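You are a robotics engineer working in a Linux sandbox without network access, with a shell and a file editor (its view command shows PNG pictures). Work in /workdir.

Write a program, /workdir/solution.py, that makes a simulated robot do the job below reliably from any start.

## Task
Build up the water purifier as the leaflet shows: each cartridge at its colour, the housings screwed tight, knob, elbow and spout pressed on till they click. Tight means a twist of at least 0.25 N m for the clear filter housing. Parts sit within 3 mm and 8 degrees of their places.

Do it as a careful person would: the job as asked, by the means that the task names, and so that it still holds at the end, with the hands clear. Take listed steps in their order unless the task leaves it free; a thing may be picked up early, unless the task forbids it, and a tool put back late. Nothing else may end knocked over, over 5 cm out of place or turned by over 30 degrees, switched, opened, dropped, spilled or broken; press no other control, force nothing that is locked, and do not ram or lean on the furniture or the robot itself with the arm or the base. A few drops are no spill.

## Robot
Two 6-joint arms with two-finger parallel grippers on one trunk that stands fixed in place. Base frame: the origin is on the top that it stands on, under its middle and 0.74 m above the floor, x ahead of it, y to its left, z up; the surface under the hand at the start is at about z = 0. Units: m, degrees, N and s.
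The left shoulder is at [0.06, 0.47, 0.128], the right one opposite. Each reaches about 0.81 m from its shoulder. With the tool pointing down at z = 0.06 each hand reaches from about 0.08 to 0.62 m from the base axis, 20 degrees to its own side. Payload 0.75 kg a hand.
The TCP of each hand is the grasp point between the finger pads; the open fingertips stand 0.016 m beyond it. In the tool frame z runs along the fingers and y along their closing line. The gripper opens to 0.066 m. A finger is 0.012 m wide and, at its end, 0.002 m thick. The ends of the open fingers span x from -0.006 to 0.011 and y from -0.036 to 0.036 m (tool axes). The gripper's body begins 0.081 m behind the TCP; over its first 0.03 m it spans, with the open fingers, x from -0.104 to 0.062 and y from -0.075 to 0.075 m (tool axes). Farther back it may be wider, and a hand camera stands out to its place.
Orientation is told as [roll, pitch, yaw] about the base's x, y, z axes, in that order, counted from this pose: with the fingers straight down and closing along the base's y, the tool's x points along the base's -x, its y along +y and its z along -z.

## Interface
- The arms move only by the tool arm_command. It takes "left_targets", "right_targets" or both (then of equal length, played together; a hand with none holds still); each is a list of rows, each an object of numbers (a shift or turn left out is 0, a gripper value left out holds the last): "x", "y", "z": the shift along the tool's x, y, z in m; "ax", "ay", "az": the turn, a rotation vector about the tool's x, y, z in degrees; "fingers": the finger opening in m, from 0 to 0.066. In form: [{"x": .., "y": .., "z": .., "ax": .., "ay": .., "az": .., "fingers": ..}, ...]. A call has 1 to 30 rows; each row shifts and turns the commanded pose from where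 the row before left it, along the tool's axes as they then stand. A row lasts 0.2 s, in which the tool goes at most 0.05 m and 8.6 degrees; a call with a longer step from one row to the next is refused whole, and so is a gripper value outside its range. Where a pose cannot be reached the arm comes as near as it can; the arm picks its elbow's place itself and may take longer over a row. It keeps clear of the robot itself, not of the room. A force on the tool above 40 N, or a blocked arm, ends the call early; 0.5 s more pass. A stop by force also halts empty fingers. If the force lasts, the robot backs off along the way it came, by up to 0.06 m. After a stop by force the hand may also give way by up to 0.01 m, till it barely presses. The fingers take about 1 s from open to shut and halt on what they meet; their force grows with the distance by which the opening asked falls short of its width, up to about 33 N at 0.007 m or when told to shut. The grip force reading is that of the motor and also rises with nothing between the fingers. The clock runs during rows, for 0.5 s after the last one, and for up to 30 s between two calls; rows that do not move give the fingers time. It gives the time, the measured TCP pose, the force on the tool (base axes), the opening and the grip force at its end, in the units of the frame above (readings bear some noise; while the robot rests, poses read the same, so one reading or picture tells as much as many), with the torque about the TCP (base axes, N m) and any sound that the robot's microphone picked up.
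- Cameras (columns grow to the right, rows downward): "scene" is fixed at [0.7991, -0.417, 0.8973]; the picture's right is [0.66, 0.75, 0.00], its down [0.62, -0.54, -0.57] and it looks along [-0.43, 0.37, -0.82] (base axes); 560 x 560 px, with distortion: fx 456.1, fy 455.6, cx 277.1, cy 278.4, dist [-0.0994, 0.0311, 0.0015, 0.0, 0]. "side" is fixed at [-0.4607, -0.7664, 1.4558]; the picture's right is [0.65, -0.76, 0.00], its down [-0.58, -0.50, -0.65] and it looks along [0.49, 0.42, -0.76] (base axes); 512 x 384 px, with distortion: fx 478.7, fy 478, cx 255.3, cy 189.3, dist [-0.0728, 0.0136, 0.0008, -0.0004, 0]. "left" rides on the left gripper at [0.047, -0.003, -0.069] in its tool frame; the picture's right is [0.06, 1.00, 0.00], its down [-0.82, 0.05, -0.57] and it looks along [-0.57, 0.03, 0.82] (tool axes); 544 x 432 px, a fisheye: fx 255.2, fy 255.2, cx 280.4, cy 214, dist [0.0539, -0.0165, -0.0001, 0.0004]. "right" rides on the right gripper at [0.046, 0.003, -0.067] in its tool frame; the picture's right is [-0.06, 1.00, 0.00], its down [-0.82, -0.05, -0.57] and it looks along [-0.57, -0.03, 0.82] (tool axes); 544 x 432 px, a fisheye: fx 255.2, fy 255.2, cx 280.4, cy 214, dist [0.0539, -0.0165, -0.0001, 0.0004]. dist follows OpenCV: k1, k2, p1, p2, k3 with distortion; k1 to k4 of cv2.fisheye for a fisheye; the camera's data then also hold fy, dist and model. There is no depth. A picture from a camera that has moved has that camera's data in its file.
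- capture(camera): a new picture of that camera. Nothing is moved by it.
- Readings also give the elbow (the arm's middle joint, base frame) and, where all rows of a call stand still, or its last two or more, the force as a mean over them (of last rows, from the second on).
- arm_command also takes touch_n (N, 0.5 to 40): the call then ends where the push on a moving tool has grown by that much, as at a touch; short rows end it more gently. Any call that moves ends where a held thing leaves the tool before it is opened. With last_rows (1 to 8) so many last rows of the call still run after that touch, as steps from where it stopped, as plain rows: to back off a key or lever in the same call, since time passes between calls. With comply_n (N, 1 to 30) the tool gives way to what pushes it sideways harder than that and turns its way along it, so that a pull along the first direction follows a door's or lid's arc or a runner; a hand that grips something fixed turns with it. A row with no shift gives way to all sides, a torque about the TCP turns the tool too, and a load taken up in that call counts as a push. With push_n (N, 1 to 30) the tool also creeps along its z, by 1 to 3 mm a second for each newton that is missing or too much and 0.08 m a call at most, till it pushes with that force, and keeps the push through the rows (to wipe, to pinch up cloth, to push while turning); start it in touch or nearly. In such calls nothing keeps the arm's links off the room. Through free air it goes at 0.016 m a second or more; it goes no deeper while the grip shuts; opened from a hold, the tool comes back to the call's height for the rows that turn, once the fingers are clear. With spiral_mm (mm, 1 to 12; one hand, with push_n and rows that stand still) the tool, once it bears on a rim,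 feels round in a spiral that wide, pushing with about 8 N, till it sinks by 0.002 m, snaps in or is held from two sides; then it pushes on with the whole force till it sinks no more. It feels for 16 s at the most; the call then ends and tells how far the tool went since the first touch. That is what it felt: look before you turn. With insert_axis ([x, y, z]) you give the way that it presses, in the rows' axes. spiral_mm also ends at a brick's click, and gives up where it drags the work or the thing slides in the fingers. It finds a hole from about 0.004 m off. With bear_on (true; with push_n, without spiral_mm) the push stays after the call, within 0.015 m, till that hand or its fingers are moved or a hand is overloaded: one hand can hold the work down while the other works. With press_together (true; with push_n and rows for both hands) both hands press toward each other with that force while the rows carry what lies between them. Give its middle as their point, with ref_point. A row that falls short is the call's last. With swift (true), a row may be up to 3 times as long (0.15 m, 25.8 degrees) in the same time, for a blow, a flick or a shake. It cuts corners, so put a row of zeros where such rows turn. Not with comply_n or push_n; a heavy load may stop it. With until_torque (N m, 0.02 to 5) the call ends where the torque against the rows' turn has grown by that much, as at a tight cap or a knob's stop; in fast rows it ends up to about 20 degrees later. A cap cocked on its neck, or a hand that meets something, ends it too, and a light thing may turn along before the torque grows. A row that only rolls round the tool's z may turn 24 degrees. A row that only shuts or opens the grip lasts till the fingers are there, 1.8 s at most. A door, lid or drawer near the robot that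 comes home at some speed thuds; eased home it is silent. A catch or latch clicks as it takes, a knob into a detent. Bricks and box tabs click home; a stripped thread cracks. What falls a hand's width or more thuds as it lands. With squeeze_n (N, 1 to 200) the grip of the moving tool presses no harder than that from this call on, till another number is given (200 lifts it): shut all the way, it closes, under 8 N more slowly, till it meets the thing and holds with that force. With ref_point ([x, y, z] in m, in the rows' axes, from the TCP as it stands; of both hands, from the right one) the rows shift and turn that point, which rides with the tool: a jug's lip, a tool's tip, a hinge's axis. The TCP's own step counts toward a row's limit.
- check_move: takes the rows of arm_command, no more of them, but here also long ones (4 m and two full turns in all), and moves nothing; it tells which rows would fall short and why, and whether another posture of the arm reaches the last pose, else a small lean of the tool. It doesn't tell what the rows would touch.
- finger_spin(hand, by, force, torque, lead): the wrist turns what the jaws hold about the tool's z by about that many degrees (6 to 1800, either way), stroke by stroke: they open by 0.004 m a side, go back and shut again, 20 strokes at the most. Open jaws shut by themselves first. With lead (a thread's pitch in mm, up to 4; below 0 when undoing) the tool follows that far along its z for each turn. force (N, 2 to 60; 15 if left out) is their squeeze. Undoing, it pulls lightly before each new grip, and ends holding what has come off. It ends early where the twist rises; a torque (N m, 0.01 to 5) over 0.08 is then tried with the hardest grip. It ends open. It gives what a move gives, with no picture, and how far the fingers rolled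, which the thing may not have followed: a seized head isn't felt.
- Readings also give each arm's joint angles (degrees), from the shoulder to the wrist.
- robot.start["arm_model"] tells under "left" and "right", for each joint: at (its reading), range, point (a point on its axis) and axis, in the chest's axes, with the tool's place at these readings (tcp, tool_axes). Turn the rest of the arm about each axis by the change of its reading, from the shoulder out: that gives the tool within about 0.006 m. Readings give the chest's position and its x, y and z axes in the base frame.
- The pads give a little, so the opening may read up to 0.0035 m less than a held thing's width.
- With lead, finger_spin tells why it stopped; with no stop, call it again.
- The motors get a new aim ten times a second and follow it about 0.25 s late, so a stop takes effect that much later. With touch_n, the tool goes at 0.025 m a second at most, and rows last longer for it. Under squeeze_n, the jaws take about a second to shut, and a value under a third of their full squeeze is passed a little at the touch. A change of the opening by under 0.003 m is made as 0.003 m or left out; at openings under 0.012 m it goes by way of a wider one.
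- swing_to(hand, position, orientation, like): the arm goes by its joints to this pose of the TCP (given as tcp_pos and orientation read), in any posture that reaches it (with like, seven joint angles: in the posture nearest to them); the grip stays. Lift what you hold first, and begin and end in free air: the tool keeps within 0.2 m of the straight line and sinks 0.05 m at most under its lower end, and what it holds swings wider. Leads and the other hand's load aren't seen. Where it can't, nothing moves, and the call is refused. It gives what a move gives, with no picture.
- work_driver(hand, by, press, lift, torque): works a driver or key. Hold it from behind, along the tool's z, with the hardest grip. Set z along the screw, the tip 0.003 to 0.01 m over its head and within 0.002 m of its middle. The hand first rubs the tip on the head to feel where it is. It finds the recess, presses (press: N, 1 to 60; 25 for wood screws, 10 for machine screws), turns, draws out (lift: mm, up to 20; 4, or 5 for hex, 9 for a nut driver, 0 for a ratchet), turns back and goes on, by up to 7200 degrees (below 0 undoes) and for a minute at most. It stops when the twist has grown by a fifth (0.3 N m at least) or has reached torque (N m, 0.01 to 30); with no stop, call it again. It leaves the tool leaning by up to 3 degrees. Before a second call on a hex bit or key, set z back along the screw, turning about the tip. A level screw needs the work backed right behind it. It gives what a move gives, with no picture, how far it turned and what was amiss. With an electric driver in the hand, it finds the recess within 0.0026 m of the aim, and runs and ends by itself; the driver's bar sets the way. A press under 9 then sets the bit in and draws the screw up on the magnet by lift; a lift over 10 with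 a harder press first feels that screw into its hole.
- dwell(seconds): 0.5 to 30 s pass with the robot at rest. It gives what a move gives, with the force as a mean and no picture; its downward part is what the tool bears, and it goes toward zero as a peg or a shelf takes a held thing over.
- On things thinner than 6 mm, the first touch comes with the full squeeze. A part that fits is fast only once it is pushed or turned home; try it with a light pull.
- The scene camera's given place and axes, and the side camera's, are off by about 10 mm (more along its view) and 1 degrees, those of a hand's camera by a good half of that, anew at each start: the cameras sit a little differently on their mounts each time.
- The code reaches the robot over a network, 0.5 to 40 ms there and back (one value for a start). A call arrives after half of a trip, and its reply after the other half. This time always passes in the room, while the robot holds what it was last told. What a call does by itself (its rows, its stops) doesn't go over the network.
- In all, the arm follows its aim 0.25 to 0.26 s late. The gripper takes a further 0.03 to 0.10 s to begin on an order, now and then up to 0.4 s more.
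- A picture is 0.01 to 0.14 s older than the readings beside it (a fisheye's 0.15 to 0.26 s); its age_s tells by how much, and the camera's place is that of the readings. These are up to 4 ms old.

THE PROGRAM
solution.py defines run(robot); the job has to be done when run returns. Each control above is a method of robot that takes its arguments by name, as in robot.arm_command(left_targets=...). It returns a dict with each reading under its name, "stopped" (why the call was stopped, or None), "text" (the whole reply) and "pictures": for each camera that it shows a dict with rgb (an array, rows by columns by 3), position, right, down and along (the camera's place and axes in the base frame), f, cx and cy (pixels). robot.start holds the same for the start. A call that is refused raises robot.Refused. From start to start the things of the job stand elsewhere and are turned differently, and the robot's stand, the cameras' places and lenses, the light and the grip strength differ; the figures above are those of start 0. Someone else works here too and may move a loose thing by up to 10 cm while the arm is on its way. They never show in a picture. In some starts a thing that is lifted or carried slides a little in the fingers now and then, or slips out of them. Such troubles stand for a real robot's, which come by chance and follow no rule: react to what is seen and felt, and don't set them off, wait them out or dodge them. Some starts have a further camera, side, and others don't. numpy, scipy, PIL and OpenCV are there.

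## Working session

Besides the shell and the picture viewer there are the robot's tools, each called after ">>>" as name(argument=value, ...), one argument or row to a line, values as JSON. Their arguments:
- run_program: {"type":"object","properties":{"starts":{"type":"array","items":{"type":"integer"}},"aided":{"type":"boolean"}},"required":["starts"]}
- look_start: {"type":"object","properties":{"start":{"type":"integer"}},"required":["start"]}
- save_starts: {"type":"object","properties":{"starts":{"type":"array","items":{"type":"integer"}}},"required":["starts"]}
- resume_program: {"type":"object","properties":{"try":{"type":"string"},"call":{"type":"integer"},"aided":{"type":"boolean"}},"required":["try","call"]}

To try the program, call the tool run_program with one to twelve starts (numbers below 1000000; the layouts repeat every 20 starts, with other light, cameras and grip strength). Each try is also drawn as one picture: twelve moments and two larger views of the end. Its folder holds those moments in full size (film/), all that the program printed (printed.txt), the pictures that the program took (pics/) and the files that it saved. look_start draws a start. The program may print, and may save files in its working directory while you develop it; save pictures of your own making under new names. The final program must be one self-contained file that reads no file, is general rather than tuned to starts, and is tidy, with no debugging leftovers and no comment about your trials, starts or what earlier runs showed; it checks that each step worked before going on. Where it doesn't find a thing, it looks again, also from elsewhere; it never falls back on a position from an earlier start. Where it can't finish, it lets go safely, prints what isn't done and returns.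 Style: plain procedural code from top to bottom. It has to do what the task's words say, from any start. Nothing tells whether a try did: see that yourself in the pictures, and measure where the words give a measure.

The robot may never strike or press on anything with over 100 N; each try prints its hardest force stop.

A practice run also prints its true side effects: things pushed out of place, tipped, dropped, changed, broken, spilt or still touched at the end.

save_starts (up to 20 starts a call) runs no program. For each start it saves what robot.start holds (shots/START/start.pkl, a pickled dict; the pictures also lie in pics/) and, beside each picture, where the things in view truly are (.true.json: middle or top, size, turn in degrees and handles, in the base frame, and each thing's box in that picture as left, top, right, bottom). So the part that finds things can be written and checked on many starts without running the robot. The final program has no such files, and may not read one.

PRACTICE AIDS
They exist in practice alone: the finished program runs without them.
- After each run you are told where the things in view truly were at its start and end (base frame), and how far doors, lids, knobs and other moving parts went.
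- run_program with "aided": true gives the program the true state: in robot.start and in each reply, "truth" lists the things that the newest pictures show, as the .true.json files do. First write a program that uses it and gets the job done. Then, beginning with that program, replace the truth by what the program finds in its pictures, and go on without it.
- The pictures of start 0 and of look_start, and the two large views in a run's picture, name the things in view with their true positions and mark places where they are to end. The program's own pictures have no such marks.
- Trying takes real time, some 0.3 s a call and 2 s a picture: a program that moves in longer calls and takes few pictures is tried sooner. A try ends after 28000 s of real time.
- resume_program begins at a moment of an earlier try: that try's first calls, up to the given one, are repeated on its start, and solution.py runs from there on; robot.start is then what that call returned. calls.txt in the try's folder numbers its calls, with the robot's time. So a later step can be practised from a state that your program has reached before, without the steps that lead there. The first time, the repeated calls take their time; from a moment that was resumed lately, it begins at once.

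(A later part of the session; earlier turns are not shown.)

View /workdir/m.png

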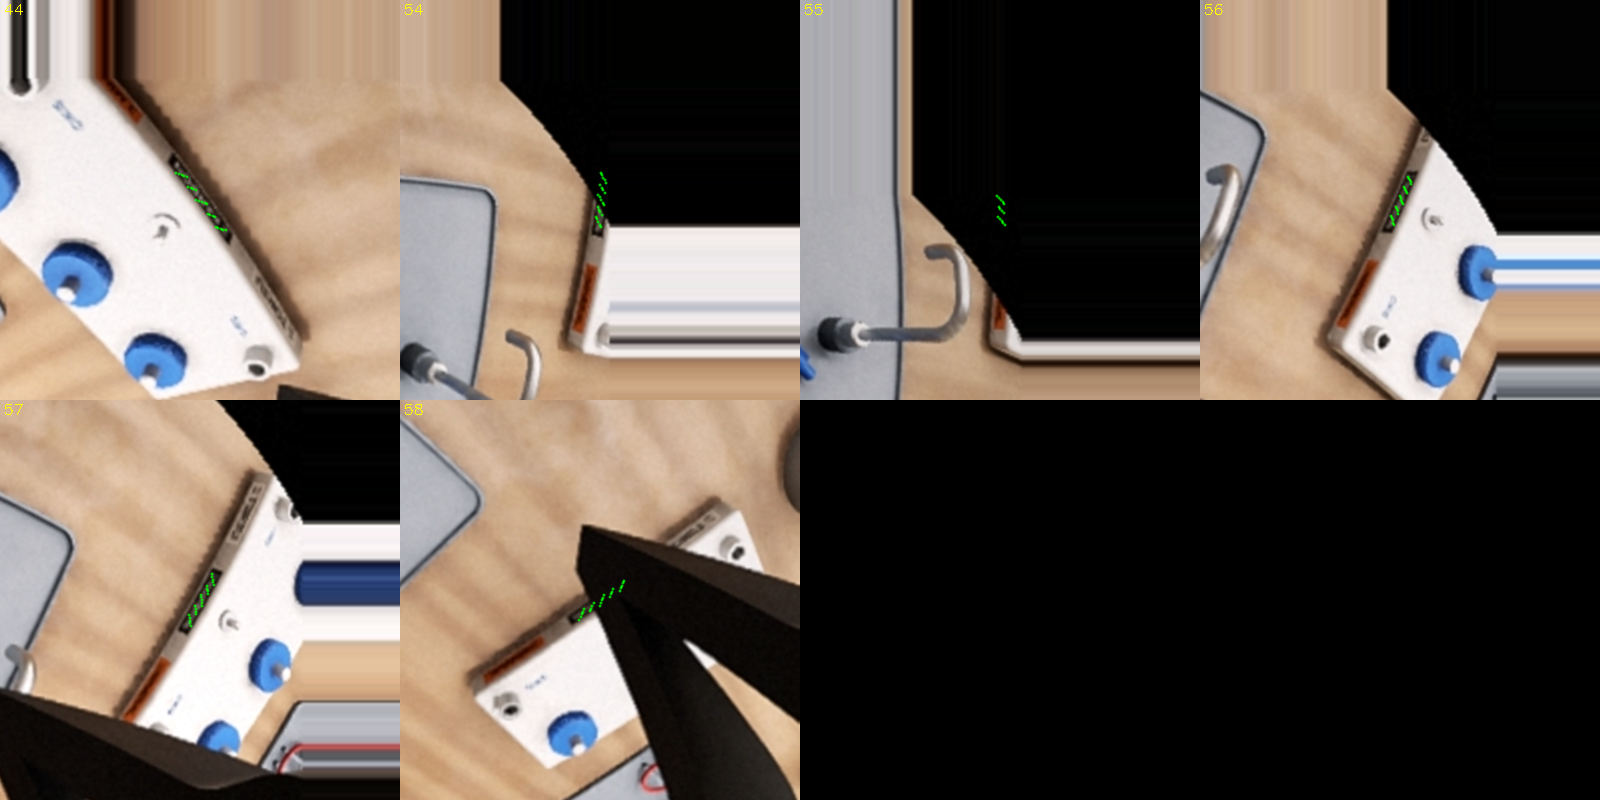

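```bash
cd /workdir && wc -l src/*.py && cat src/a_arm.py src/b_shapes.py
```

```text
   311 src/a_arm.py
   113 src/b_shapes.py
   323 src/c_eye.py
   205 src/d_find.py
    42 src/dev0.py
   119 src/dev1.py
   270 src/e_room.py
    10 src/exp_head.py
   142 src/f_plan.py
   157 src/g_base.py
   468 src/h_job.py
  2160 total
"""Builds up the three-stage water purifier in the order of its leaflet."""
import contextlib
import functools
import itertools

import cv2
import numpy as np
from scipy.optimize import least_squares

HANDS = ("left", "right")
UP = np.array([0.0, 0.0, 1.0])
FINGERS_DOWN = np.diag([-1.0, 1.0, -1.0])
WIDE_OPEN, FINGERTIP = 0.066, 0.016

# What the program knows while it runs: the robot, its last reply, the arms' calibration and aims, the things found.
world = {}


class Trouble(Exception):
    """A step did not go as planned."""


# ---------------------------------------------------------------- frames

def spin(vector):
    """Rotation matrix of a rotation vector in degrees."""
    return cv2.Rodrigues(np.radians(np.asarray(vector, float)))[0]


def spin_of(axes):
    """Rotation vector in degrees of a rotation matrix."""
    return np.degrees(cv2.Rodrigues(np.ascontiguousarray(axes))[0].ravel())


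def about_y(angle):
    return spin([0, angle, 0])


def about_z(angle):
    return spin([0, 0, angle])


def frame(position=(0, 0, 0), axes=None):
    pose = np.eye(4)
    pose[:3, 3] = position
    if axes is not None:
        pose[:3, :3] = axes
    return pose


def invert(pose):
    return frame(-pose[:3, :3].T @ pose[:3, 3], pose[:3, :3].T)


def carry(pose, points):
    return np.asarray(points, float) @ pose[:3, :3].T + pose[:3, 3]


def shifted(pose, shift):
    return frame(pose[:3, 3] + shift, pose[:3, :3])


def flat_pose(x, y, yaw, z=0.0):
    return frame([x, y, z], about_z(yaw))


def blend(start, end, share):
    turn = spin_of(start[:3, :3].T @ end[:3, :3])
    return frame(start[:3, 3] + share * (end[:3, 3] - start[:3, 3]), start[:3, :3] @ spin(share * turn))


def length(vectors):
    return np.linalg.norm(vectors, axis=-1)


def unit(vectors):
    return vectors / (length(vectors)[..., None] + 1e-12)


def bearing(vector):
    return np.degrees(np.arctan2(vector[1], vector[0]))


def angle_between(a, b):
    return np.degrees(np.arctan2(length(np.cross(a, b)), np.dot(a, b)))


def wrap(angle):
    return (angle + 180) % 360 - 180


# ---------------------------------------------------------------- the arms

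SHOULDER = {"left": np.array([0.06, 0.47, 0.128]), "right": np.array([0.06, -0.47, 0.128])}
UPPER_ARM, FOREARM, HAND = np.array([0.0596, 0.0, 0.3]), 0.3, 0.2
JOINT_LOW, JOINT_HIGH = np.array([-130, -95, 14, -150, 14, -168]), np.array([130, 66, 165, 150, 122, 168])
STIFFNESS = np.array([43, 265, 227, 10.4, 37, 10.4])       # N m per radian
FRICTION = np.array([0.15, 0.5, 0.42, 0.15, 0.22, 0.18])   # degrees by which a moving joint trails its aim

# An arm's calibration: joint offsets, shift and lean of its foot, shift and turn of its camera (degrees and m).
OFFSETS, FOOT_SHIFT, FOOT_LEAN, EYE_SHIFT, EYE_TURN = slice(0, 6), slice(6, 9), slice(9, 11), slice(11, 14), slice(14, 17)
CALIBRATION_SPREAD = np.array([2, .3, .3, 4, 2, 1.5, .004, .004, .002, .25, .25, .004, .004, .004, .5, .5, .5])


def nominal_pose(hand, q):
    upper = about_z(q[0]) @ about_y(q[1])
    fore = upper @ about_y(q[2])
    axes = fore @ about_z(q[3]) @ about_y(q[4]) @ about_z(q[5])
    return frame(SHOULDER[hand] + upper @ UPPER_ARM + FOREARM * fore[:, 2] + HAND * axes[:, 2], axes)


def nominal_joints(hand, pose):
    wrist = pose[:3, 3] - HAND * pose[:3, 2] - SHOULDER[hand]
    upper = length(UPPER_ARM)
    span = min(length(wrist), upper + FOREARM - 1e-6)
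    if not 0.05 < length(wrist) < span + 0.002:
        return None
    crook = np.degrees(np.arctan2(UPPER_ARM[0], UPPER_ARM[2]))
    lean = np.degrees(np.arctan2(length(wrist[:2]), wrist[2])
                      - np.arccos((upper ** 2 + span ** 2 - FOREARM ** 2) / (2 * upper * span)))
    bend = np.degrees(np.arccos((span ** 2 - upper ** 2 - FOREARM ** 2) / (2 * upper * FOREARM)))
    m = (about_z(bearing(wrist)) @ about_y(lean + bend)).T @ pose[:3, :3]
    hand_angles = np.arctan2([m[1, 2], np.hypot(m[0, 2], m[1, 2]), m[2, 1]], [m[0, 2], m[2, 2], -m[2, 0]])
    return np.array([bearing(wrist), lean - crook, bend + crook, *np.degrees(hand_angles)])


def foot_pose(hand, calibration):
    lean = spin([*calibration[FOOT_LEAN], 0])
    return frame(SHOULDER[hand] + calibration[FOOT_SHIFT] - lean @ SHOULDER[hand], lean)


def pose_at(hand, q):
    """The true pose of the tool at true joint angles."""
    return foot_pose(hand, world["calibration"][hand]) @ nominal_pose(hand, q)


def joints_for(hand, pose):
    """True joint angles for a true pose of the tool, or None."""
    return nominal_joints(hand, invert(foot_pose(hand, world["calibration"][hand])) @ pose)


def easy_joints(hand, pose):
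    """As joints_for, but only well inside the joints' ranges."""
    q = joints_for(hand, pose)
    return q if q is not None and np.all(q > JOINT_LOW) and np.all(q < JOINT_HIGH) and q[2] > 27 else None


def read_pose(hand):
    roll, pitch, yaw = world["reply"][hand + "_orientation"]
    return frame(world["reply"][hand + "_tcp_pos"], about_z(yaw) @ about_y(pitch) @ spin([roll, 0, 0]) @ FINGERS_DOWN)


def read_joints(hand):
    return nominal_joints(hand, read_pose(hand))


def joints(hand):
    return read_joints(hand) + world["calibration"][hand][OFFSETS]


def tool(hand):
    return pose_at(hand, joints(hand))


def finger_gap(hand):
    return world["reply"][hand + "_finger_gap"]


def sag(q):
    """By how much the joints' aims must be raised against the arm's weight."""
    upper, fore, hand = np.sin(np.radians([q[1] + 11.3, q[1] + q[2], q[1] + q[2] + q[4] * np.cos(np.radians(q[3]))]))
    return np.array([0, -0.8 * upper - 0.6 * fore - 0.15 * hand, -0.45 * fore - 0.15 * hand, 0, -0.15 * hand, 0])


def motor_angles(hand, q):
    return q - world["calibration"][hand][OFFSETS] + sag(q)


def leaning(hand, point, tilt=0.0, roll=0.0, swerve=0.0):
    """Tool axes that point down and by tilt away from the shoulder."""
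    return about_z(bearing(point - SHOULDER[hand]) + swerve) @ about_y(-tilt) @ about_z(roll) @ FINGERS_DOWN


# ---------------------------------------------------------------- moving

def call(name, **arguments):
    """One call of the robot. It keeps the reply and what was heard."""
    reply = getattr(world["robot"], name)(**arguments)
    world["reply"] = reply
    if reply.get("heard"):
        world["heard"].append(str(reply["heard"]))
    return reply


def aim_where_it_is(hand):
    world["aim"][hand] = joints(hand) - sag(joints(hand))


def swing(hand, q):
    """Goes by the joints to these angles."""
    motors = motor_angles(hand, q)
    pose = nominal_pose(hand, motors)
    m = pose[:3, :3] @ FINGERS_DOWN
    angles = np.degrees([np.arctan2(m[2, 1], m[2, 2]), -np.arcsin(np.clip(m[2, 0], -1, 1)), np.arctan2(m[1, 0], m[0, 0])])
    like = np.insert(motors * ([-1, 1, 1, -1, 1, -1] if hand == "left" else 1), 2, 0)
    try:
        reply = call("swing_to", hand=hand, position=pose[:3, 3].tolist(), orientation=angles.tolist(), like=like.tolist())
    except world["robot"].Refused:
        return play({hand: [q]})
    world["aim"][hand] = q
    if reply["stopped"]:
        aim_where_it_is(hand)
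        raise Trouble(reply["stopped"])


def command(rows, **options):
    """Plays rows for one or both hands. A stop that was not asked for is a trouble."""
    try:
        reply = call("arm_command", **{hand + "_targets": own for hand, own in rows.items()}, **options)
    except world["robot"].Refused as refusal:
        raise Trouble(refusal)
    if reply["stopped"]:
        for hand in rows:
            aim_where_it_is(hand)
        if not options:
            raise Trouble(reply["stopped"])
    return reply


def rows_through(hand, aims):
    poses = [nominal_pose(hand, motor_angles(hand, q)) for q in aims]
    steps = [invert(before) @ after for before, after in zip(poses, poses[1:])]
    return np.array([[*step[:3, 3], *spin_of(step[:3, :3])] for step in steps])


def play(paths, pace=0.03):
    """Leads the aims of one or both arms through lists of joint angles, in rows no longer than the pace."""
    aims, total = {hand: [world["aim"][hand]] for hand in paths}, 0
    for goals in zip(*paths.values()):
        eighths = np.vstack([rows_through(hand, np.linspace(aims[hand][-1], goal, 9)) for hand, goal in zip(paths, goals)])
        count = 1 + int(8 * max(length(eighths[:, :3]).max() / pace, length(eighths[:, 3:]).max() / 6.5))
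        total += count
        for hand, goal in zip(paths, goals):
            aims[hand] += list(np.linspace(aims[hand][-1], goal, count + 1)[1:])
    for first in range(0, total, 30):
        command({hand: [dict(zip(("x", "y", "z", "ax", "ay", "az"), row)) for row in rows_through(hand, own[first:first + 31]).tolist()]
                 for hand, own in aims.items()})
        world["aim"].update({hand: own[min(first + 30, total)] for hand, own in aims.items()})


def joints_near(hand, pose, near):
    """Joint angles for a pose, without a full turn of a joint from the near ones."""
    q = joints_for(hand, pose)
    if q is None:
        raise Trouble(f"the {hand} hand does not reach there")
    return near + wrap(q - near)


def glide(goals, pace=0.02):
    """Takes one or both hands along straight lines. The aims run ahead by the joints' friction."""
    starts = {hand: tool(hand) for hand in goals}
    steps = [invert(starts[hand]) @ goal for hand, goal in goals.items()]
    count = 1 + int(max(max(length(step[:3, 3]) / pace, length(spin_of(step[:3, :3])) / 5) for step in steps))
    paths = {hand: [] for hand in goals}
    for hand, goal in goals.items():
        q = joints(hand)
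        lead = np.clip(world["aim"][hand] - q, -FRICTION, FRICTION)
        for share in np.arange(1, count + 1) / count:
            before, q = q, joints_near(hand, blend(starts[hand], goal, share), q)
            lead = np.where(np.abs(q - before) > 0.03, np.sign(q - before) * FRICTION, lead / 2)
            paths[hand].append(q + lead)
    play(paths)


def settle(hand, goal, point=(0, 0, 0), tolerance=0.0007, tries=4):
    """Nudges the joints till this point of the tool is where the goal has it."""
    wanted = joints_near(hand, goal, joints(hand))
    for _ in range(tries):
        if length((carry(tool(hand), point) - carry(goal, point)) * [1, 1, 0.5]) < tolerance:
            return
        q = joints(hand)
        way, missing = np.sign(wanted - q), np.abs(wanted - q)
        lead = np.clip(world["aim"][hand] - q, -2 * FRICTION - 0.3, 2 * FRICTION + 0.3)
        push = np.maximum(FRICTION + missing, way * lead + np.maximum(0.7 * missing, 0.04))
        rest = np.clip(lead, -0.6 * FRICTION, 0.6 * FRICTION)
        play({hand: [q + np.where(missing > [0.04, 0.04, 0.04, 0.12, 0.12, 0.3], way * push, rest)]})


def relax(*hands):
    """Takes the strain out of arms that press on something or hold something fixed. A stop does so too."""
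    with contextlib.suppress(Trouble):
        play({hand: [joints(hand)] for hand in hands})


def grip(opening, *hands):
    for _ in range(3):
        with contextlib.suppress(Trouble):
            return command({hand: [{"fingers": float(np.clip(opening, 0, WIDE_OPEN))}] for hand in hands})
    raise Trouble("the fingers are blocked")


def bear_down(hand, goal, point, force):
    """Strains the joints so that this point of the tool pushes straight down, on the plumb line that the goal gives it.

    The allowance for friction fades toward the force limit; a stop at that limit merely ends the push."""
    level = carry(tool(hand), point)[2] - carry(goal, point)[2]
    q = joints_near(hand, shifted(goal, level * UP), joints(hand))
    arms = np.array([carry(pose_at(hand, q + turn) - pose_at(hand, q), point)[2] for turn in np.degrees(1e-4) * np.eye(6)]) / 1e-4
    friction = FRICTION * np.tanh(force * arms / 0.2) * np.clip((34 - force) / 18, 0, 1)
    with contextlib.suppress(Trouble):
        play({hand: [q - np.degrees(force * arms / STIFFNESS) - friction]}, 0.004)


# ---------------------------------------------------------------- shapes
# Every thing is a list of cylinders (start, end, radius, tint) in its own frame, z up as it is fitted.

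def upright(low, high, radius, tint, x=0.0, y=0.0):
    return (x, y, low), (x, y, high), radius, tint


def tube(points, radius, tint):
    return [(tuple(a), tuple(b), radius, tint) for a, b in zip(points, points[1:])]


def circle(radius, count, first=0, last=360):
    angles = np.radians(np.linspace(first, last, count))
    return radius * np.stack([np.cos(angles), np.sin(angles), 0 * angles], 1)


SLAB = np.array([0.135, 0.066, 0.030])     # half length, half width and height of the purifier's base
BOSSES = [(-0.088, 0.028), (0.0, 0.028), (0.088, 0.028)]
BOSS_TOP = 0.0435
INLET, STEM, OUTLET = (-0.112, -0.044), (0.0, -0.044), (0.112, -0.044)
PORT_TOP, PLUG_SEAT = 0.043, 0.030

RING_RADIUS, RING_WALL = 0.026, 0.0022
NECK = [(0, 0.0315), (0, 0.1042), (0.0029, 0.1149), (0.0107, 0.1226), (0.0213, 0.1255), (0.0372, 0.1255), (0.045, 0.1223),
        (0.0482, 0.1145), (0.0482, 0.099)]
CARTRIDGES = ("white", "black", "orange")

SHAPES = {
    "base": [upright(SLAB[2], BOSS_TOP, 0.0233, "blue", *at) for at in BOSSES]
    + [upright(BOSS_TOP, 0.058, 0.006, None, *at) for at in BOSSES]
    + [upright(SLAB[2], PORT_TOP, 0.0095, None, *at) for at in (INLET, OUTLET)]
    + [upright(SLAB[2], PORT_TOP + 0.0002, 0.006, "hole", *at) for at in (INLET, OUTLET)]
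    + [upright(SLAB[2], 0.046, 0.0035, None, *STEM)],
    "ring": tube(circle(RING_RADIUS * 1.0086, 25), RING_WALL, "red"),
    "stopper": [upright(0, 0.008, 0.0065, "blue"), upright(0.008, 0.016, 0.016, "blue"), upright(0.016, 0.018, 0.014, "blue")],
    "housing": [upright(0, 0.0155, 0.028, "blue"), upright(0.0155, 0.1085, 0.027, "clear"), upright(0.1085, 0.112, 0.025, "clear"),
                upright(0.112, 0.114, 0.021, "clear")],
    "knob": [upright(0, 0.017, 0.014, "black"), upright(0.017, 0.019, 0.012, "black")],
    "elbow": [upright(0, 0.0133, 0.0048, "blue"), upright(0.0133, 0.035, 0.0089, "blue"), upright(0.035, 0.036, 0.008, "blue"),
              ((0, 0, 0.0273), (0, -0.024, 0.0273), 0.0063, "blue"), ((0, -0.024, 0.0273), (0, -0.027, 0.0273), 0.0058, None)],
    "spout": [upright(0, 0.0143, 0.005, "collar"), upright(0.0143, 0.0305, 0.0089, "collar"), upright(0.031, 0.0315, 0.008, "steel")]
    + tube([(0, -y, z) for y, z in NECK], 0.0047, "steel"),
    "holder": [upright(0, 0.014, 0.011, "white"), upright(0.001, 0.0142, 0.0055, "hole")],
}
for colour in CARTRIDGES:
    SHAPES[colour] = [upright(0, 0.085, 0.0191, colour), upright(-0.0002, 0.0852, 0.0063, "hole")]

# The parts by which these things show best from above while they stand.
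TELLTALES = {"housing": [upright(0.06, 0.114, 0.0265, "clear")],
             "spout": [upright(0, 0.013, 0.012, "black"), upright(0.027, 0.031, 0.008, "collar"),
                       ((0, -0.008, 0.128), (0, -0.041, 0.128), 0.003, "steel")],
             "holder": SHAPES["holder"][1:]}

# How things rest when they are loose: their turn from upright, their origin's height, the bearings to try, how likely it is.
STANDING, ON_SIDE, ON_HEAD = np.eye(3), about_y(90), about_y(180)
POSTURES = {
    "ring": [(STANDING, 0.0095, 1, 1), (STANDING, 0.002, 1, 1), (STANDING, 0.03, 1, 0.7), (STANDING, 0.042, 1, 0.7)],
    "stopper": [(STANDING, 0, 1, 1), (about_y(37), 0.004, 8, 0.9), (ON_SIDE, 0.016, 8, 0.7), (ON_HEAD, 0.018, 1, 0.4)],
    "housing": [(STANDING, 0, 1, 1), (ON_SIDE, 0.028, 24, 0.7), (ON_HEAD, 0.114, 1, 0.7)],
    "knob": [(STANDING, 0, 1, 1), (ON_SIDE, 0.014, 8, 0.7)],
    "elbow": [(STANDING, 0, 12, 1), (ON_SIDE @ about_z(6), 0.009, 12, 1), (ON_SIDE.T @ about_z(-6), 0.009, 12, 1)],
    "spout": [(STANDING, 0.007, 24, 1), (ON_SIDE, 0.007, 36, 0.5), (ON_SIDE.T, 0.007, 36, 0.5)],
    "holder": [(STANDING, 0, 1, 1)],
    **{colour: [(STANDING, 0, 1, 1), (ON_SIDE, 0.019, 24, 0.7)] for colour in CARTRIDGES},
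}
RESTING = {"ring": POSTURES["ring"][1:2], "stopper": POSTURES["stopper"][::2], "elbow": POSTURES["elbow"][1:],
           "spout": POSTURES["spout"][1:], **{kind: POSTURES[kind][:2] for kind in ("housing", "knob", *CARTRIDGES)}}
LEAST_SHARE = {"housing": 0.45, "stopper": 0.5}    # of its outline that a thing must show; most must show more


def shape_of(kind):
    """The base's shape includes what has been fitted to it."""
    return SHAPES[kind] + world["fitted"] if kind == "base" else SHAPES[kind]


def middle_of(kind):
    ends = np.reshape([c[:2] for c in SHAPES[kind]], (-1, 3))
    return (ends.min(0) + ends.max(0)) / 2


def solids(shape, pose):
    """The cylinders of a shape at a pose, as arrays."""
    start, end = carry(pose, [c[0] for c in shape]), carry(pose, [c[1] for c in shape])
    return {"start": start, "axis": unit(end - start), "length": length(end - start),
            "radius": np.array([c[2] for c in shape]), "tint": np.array([str(c[3]) for c in shape], object)}


def joined(groups):
    return {key: np.concatenate([group[key] for group in groups]) for key in groups[0]}


def ray_hits(origin, rays, group):
    """For each ray and cylinder the distance at which the ray enters it, or infinity."""
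    away = origin - group["start"]
    height, slope = np.sum(away * group["axis"], 1), rays @ group["axis"].T
    a = np.maximum(1 - slope ** 2, 1e-9)
    b = rays @ away.T - height * slope
    square = b * b - a * (np.sum(away ** 2, 1) - height ** 2 - group["radius"] ** 2)
    root, slope = np.sqrt(np.maximum(square, 0)), np.where(np.abs(slope) < 1e-9, 1e-9, slope)
    first, second = -height / slope, (group["length"] - height) / slope
    enter = np.maximum((-b - root) / a, np.minimum(first, second))
    leave = np.minimum((-b + root) / a, np.maximum(first, second))
    return np.where((square > 0) & (enter < leave) & (leave > 0), enter, np.inf)


def distances(points, group):
    """For each point and cylinder how far the point is outside it; below zero it is inside."""
    height = points @ group["axis"].T - np.sum(group["start"] * group["axis"], 1)
    square = np.sum(points ** 2, 1)[:, None] - 2 * points @ group["start"].T + np.sum(group["start"] ** 2, 1) - height ** 2
    beside, beyond = np.sqrt(np.maximum(square, 0)) - group["radius"], np.maximum(-height, height - group["length"])
    return np.minimum(np.maximum(beside, beyond), 0) + np.hypot(np.maximum(beside, 0), np.maximum(beyond, 0))
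```

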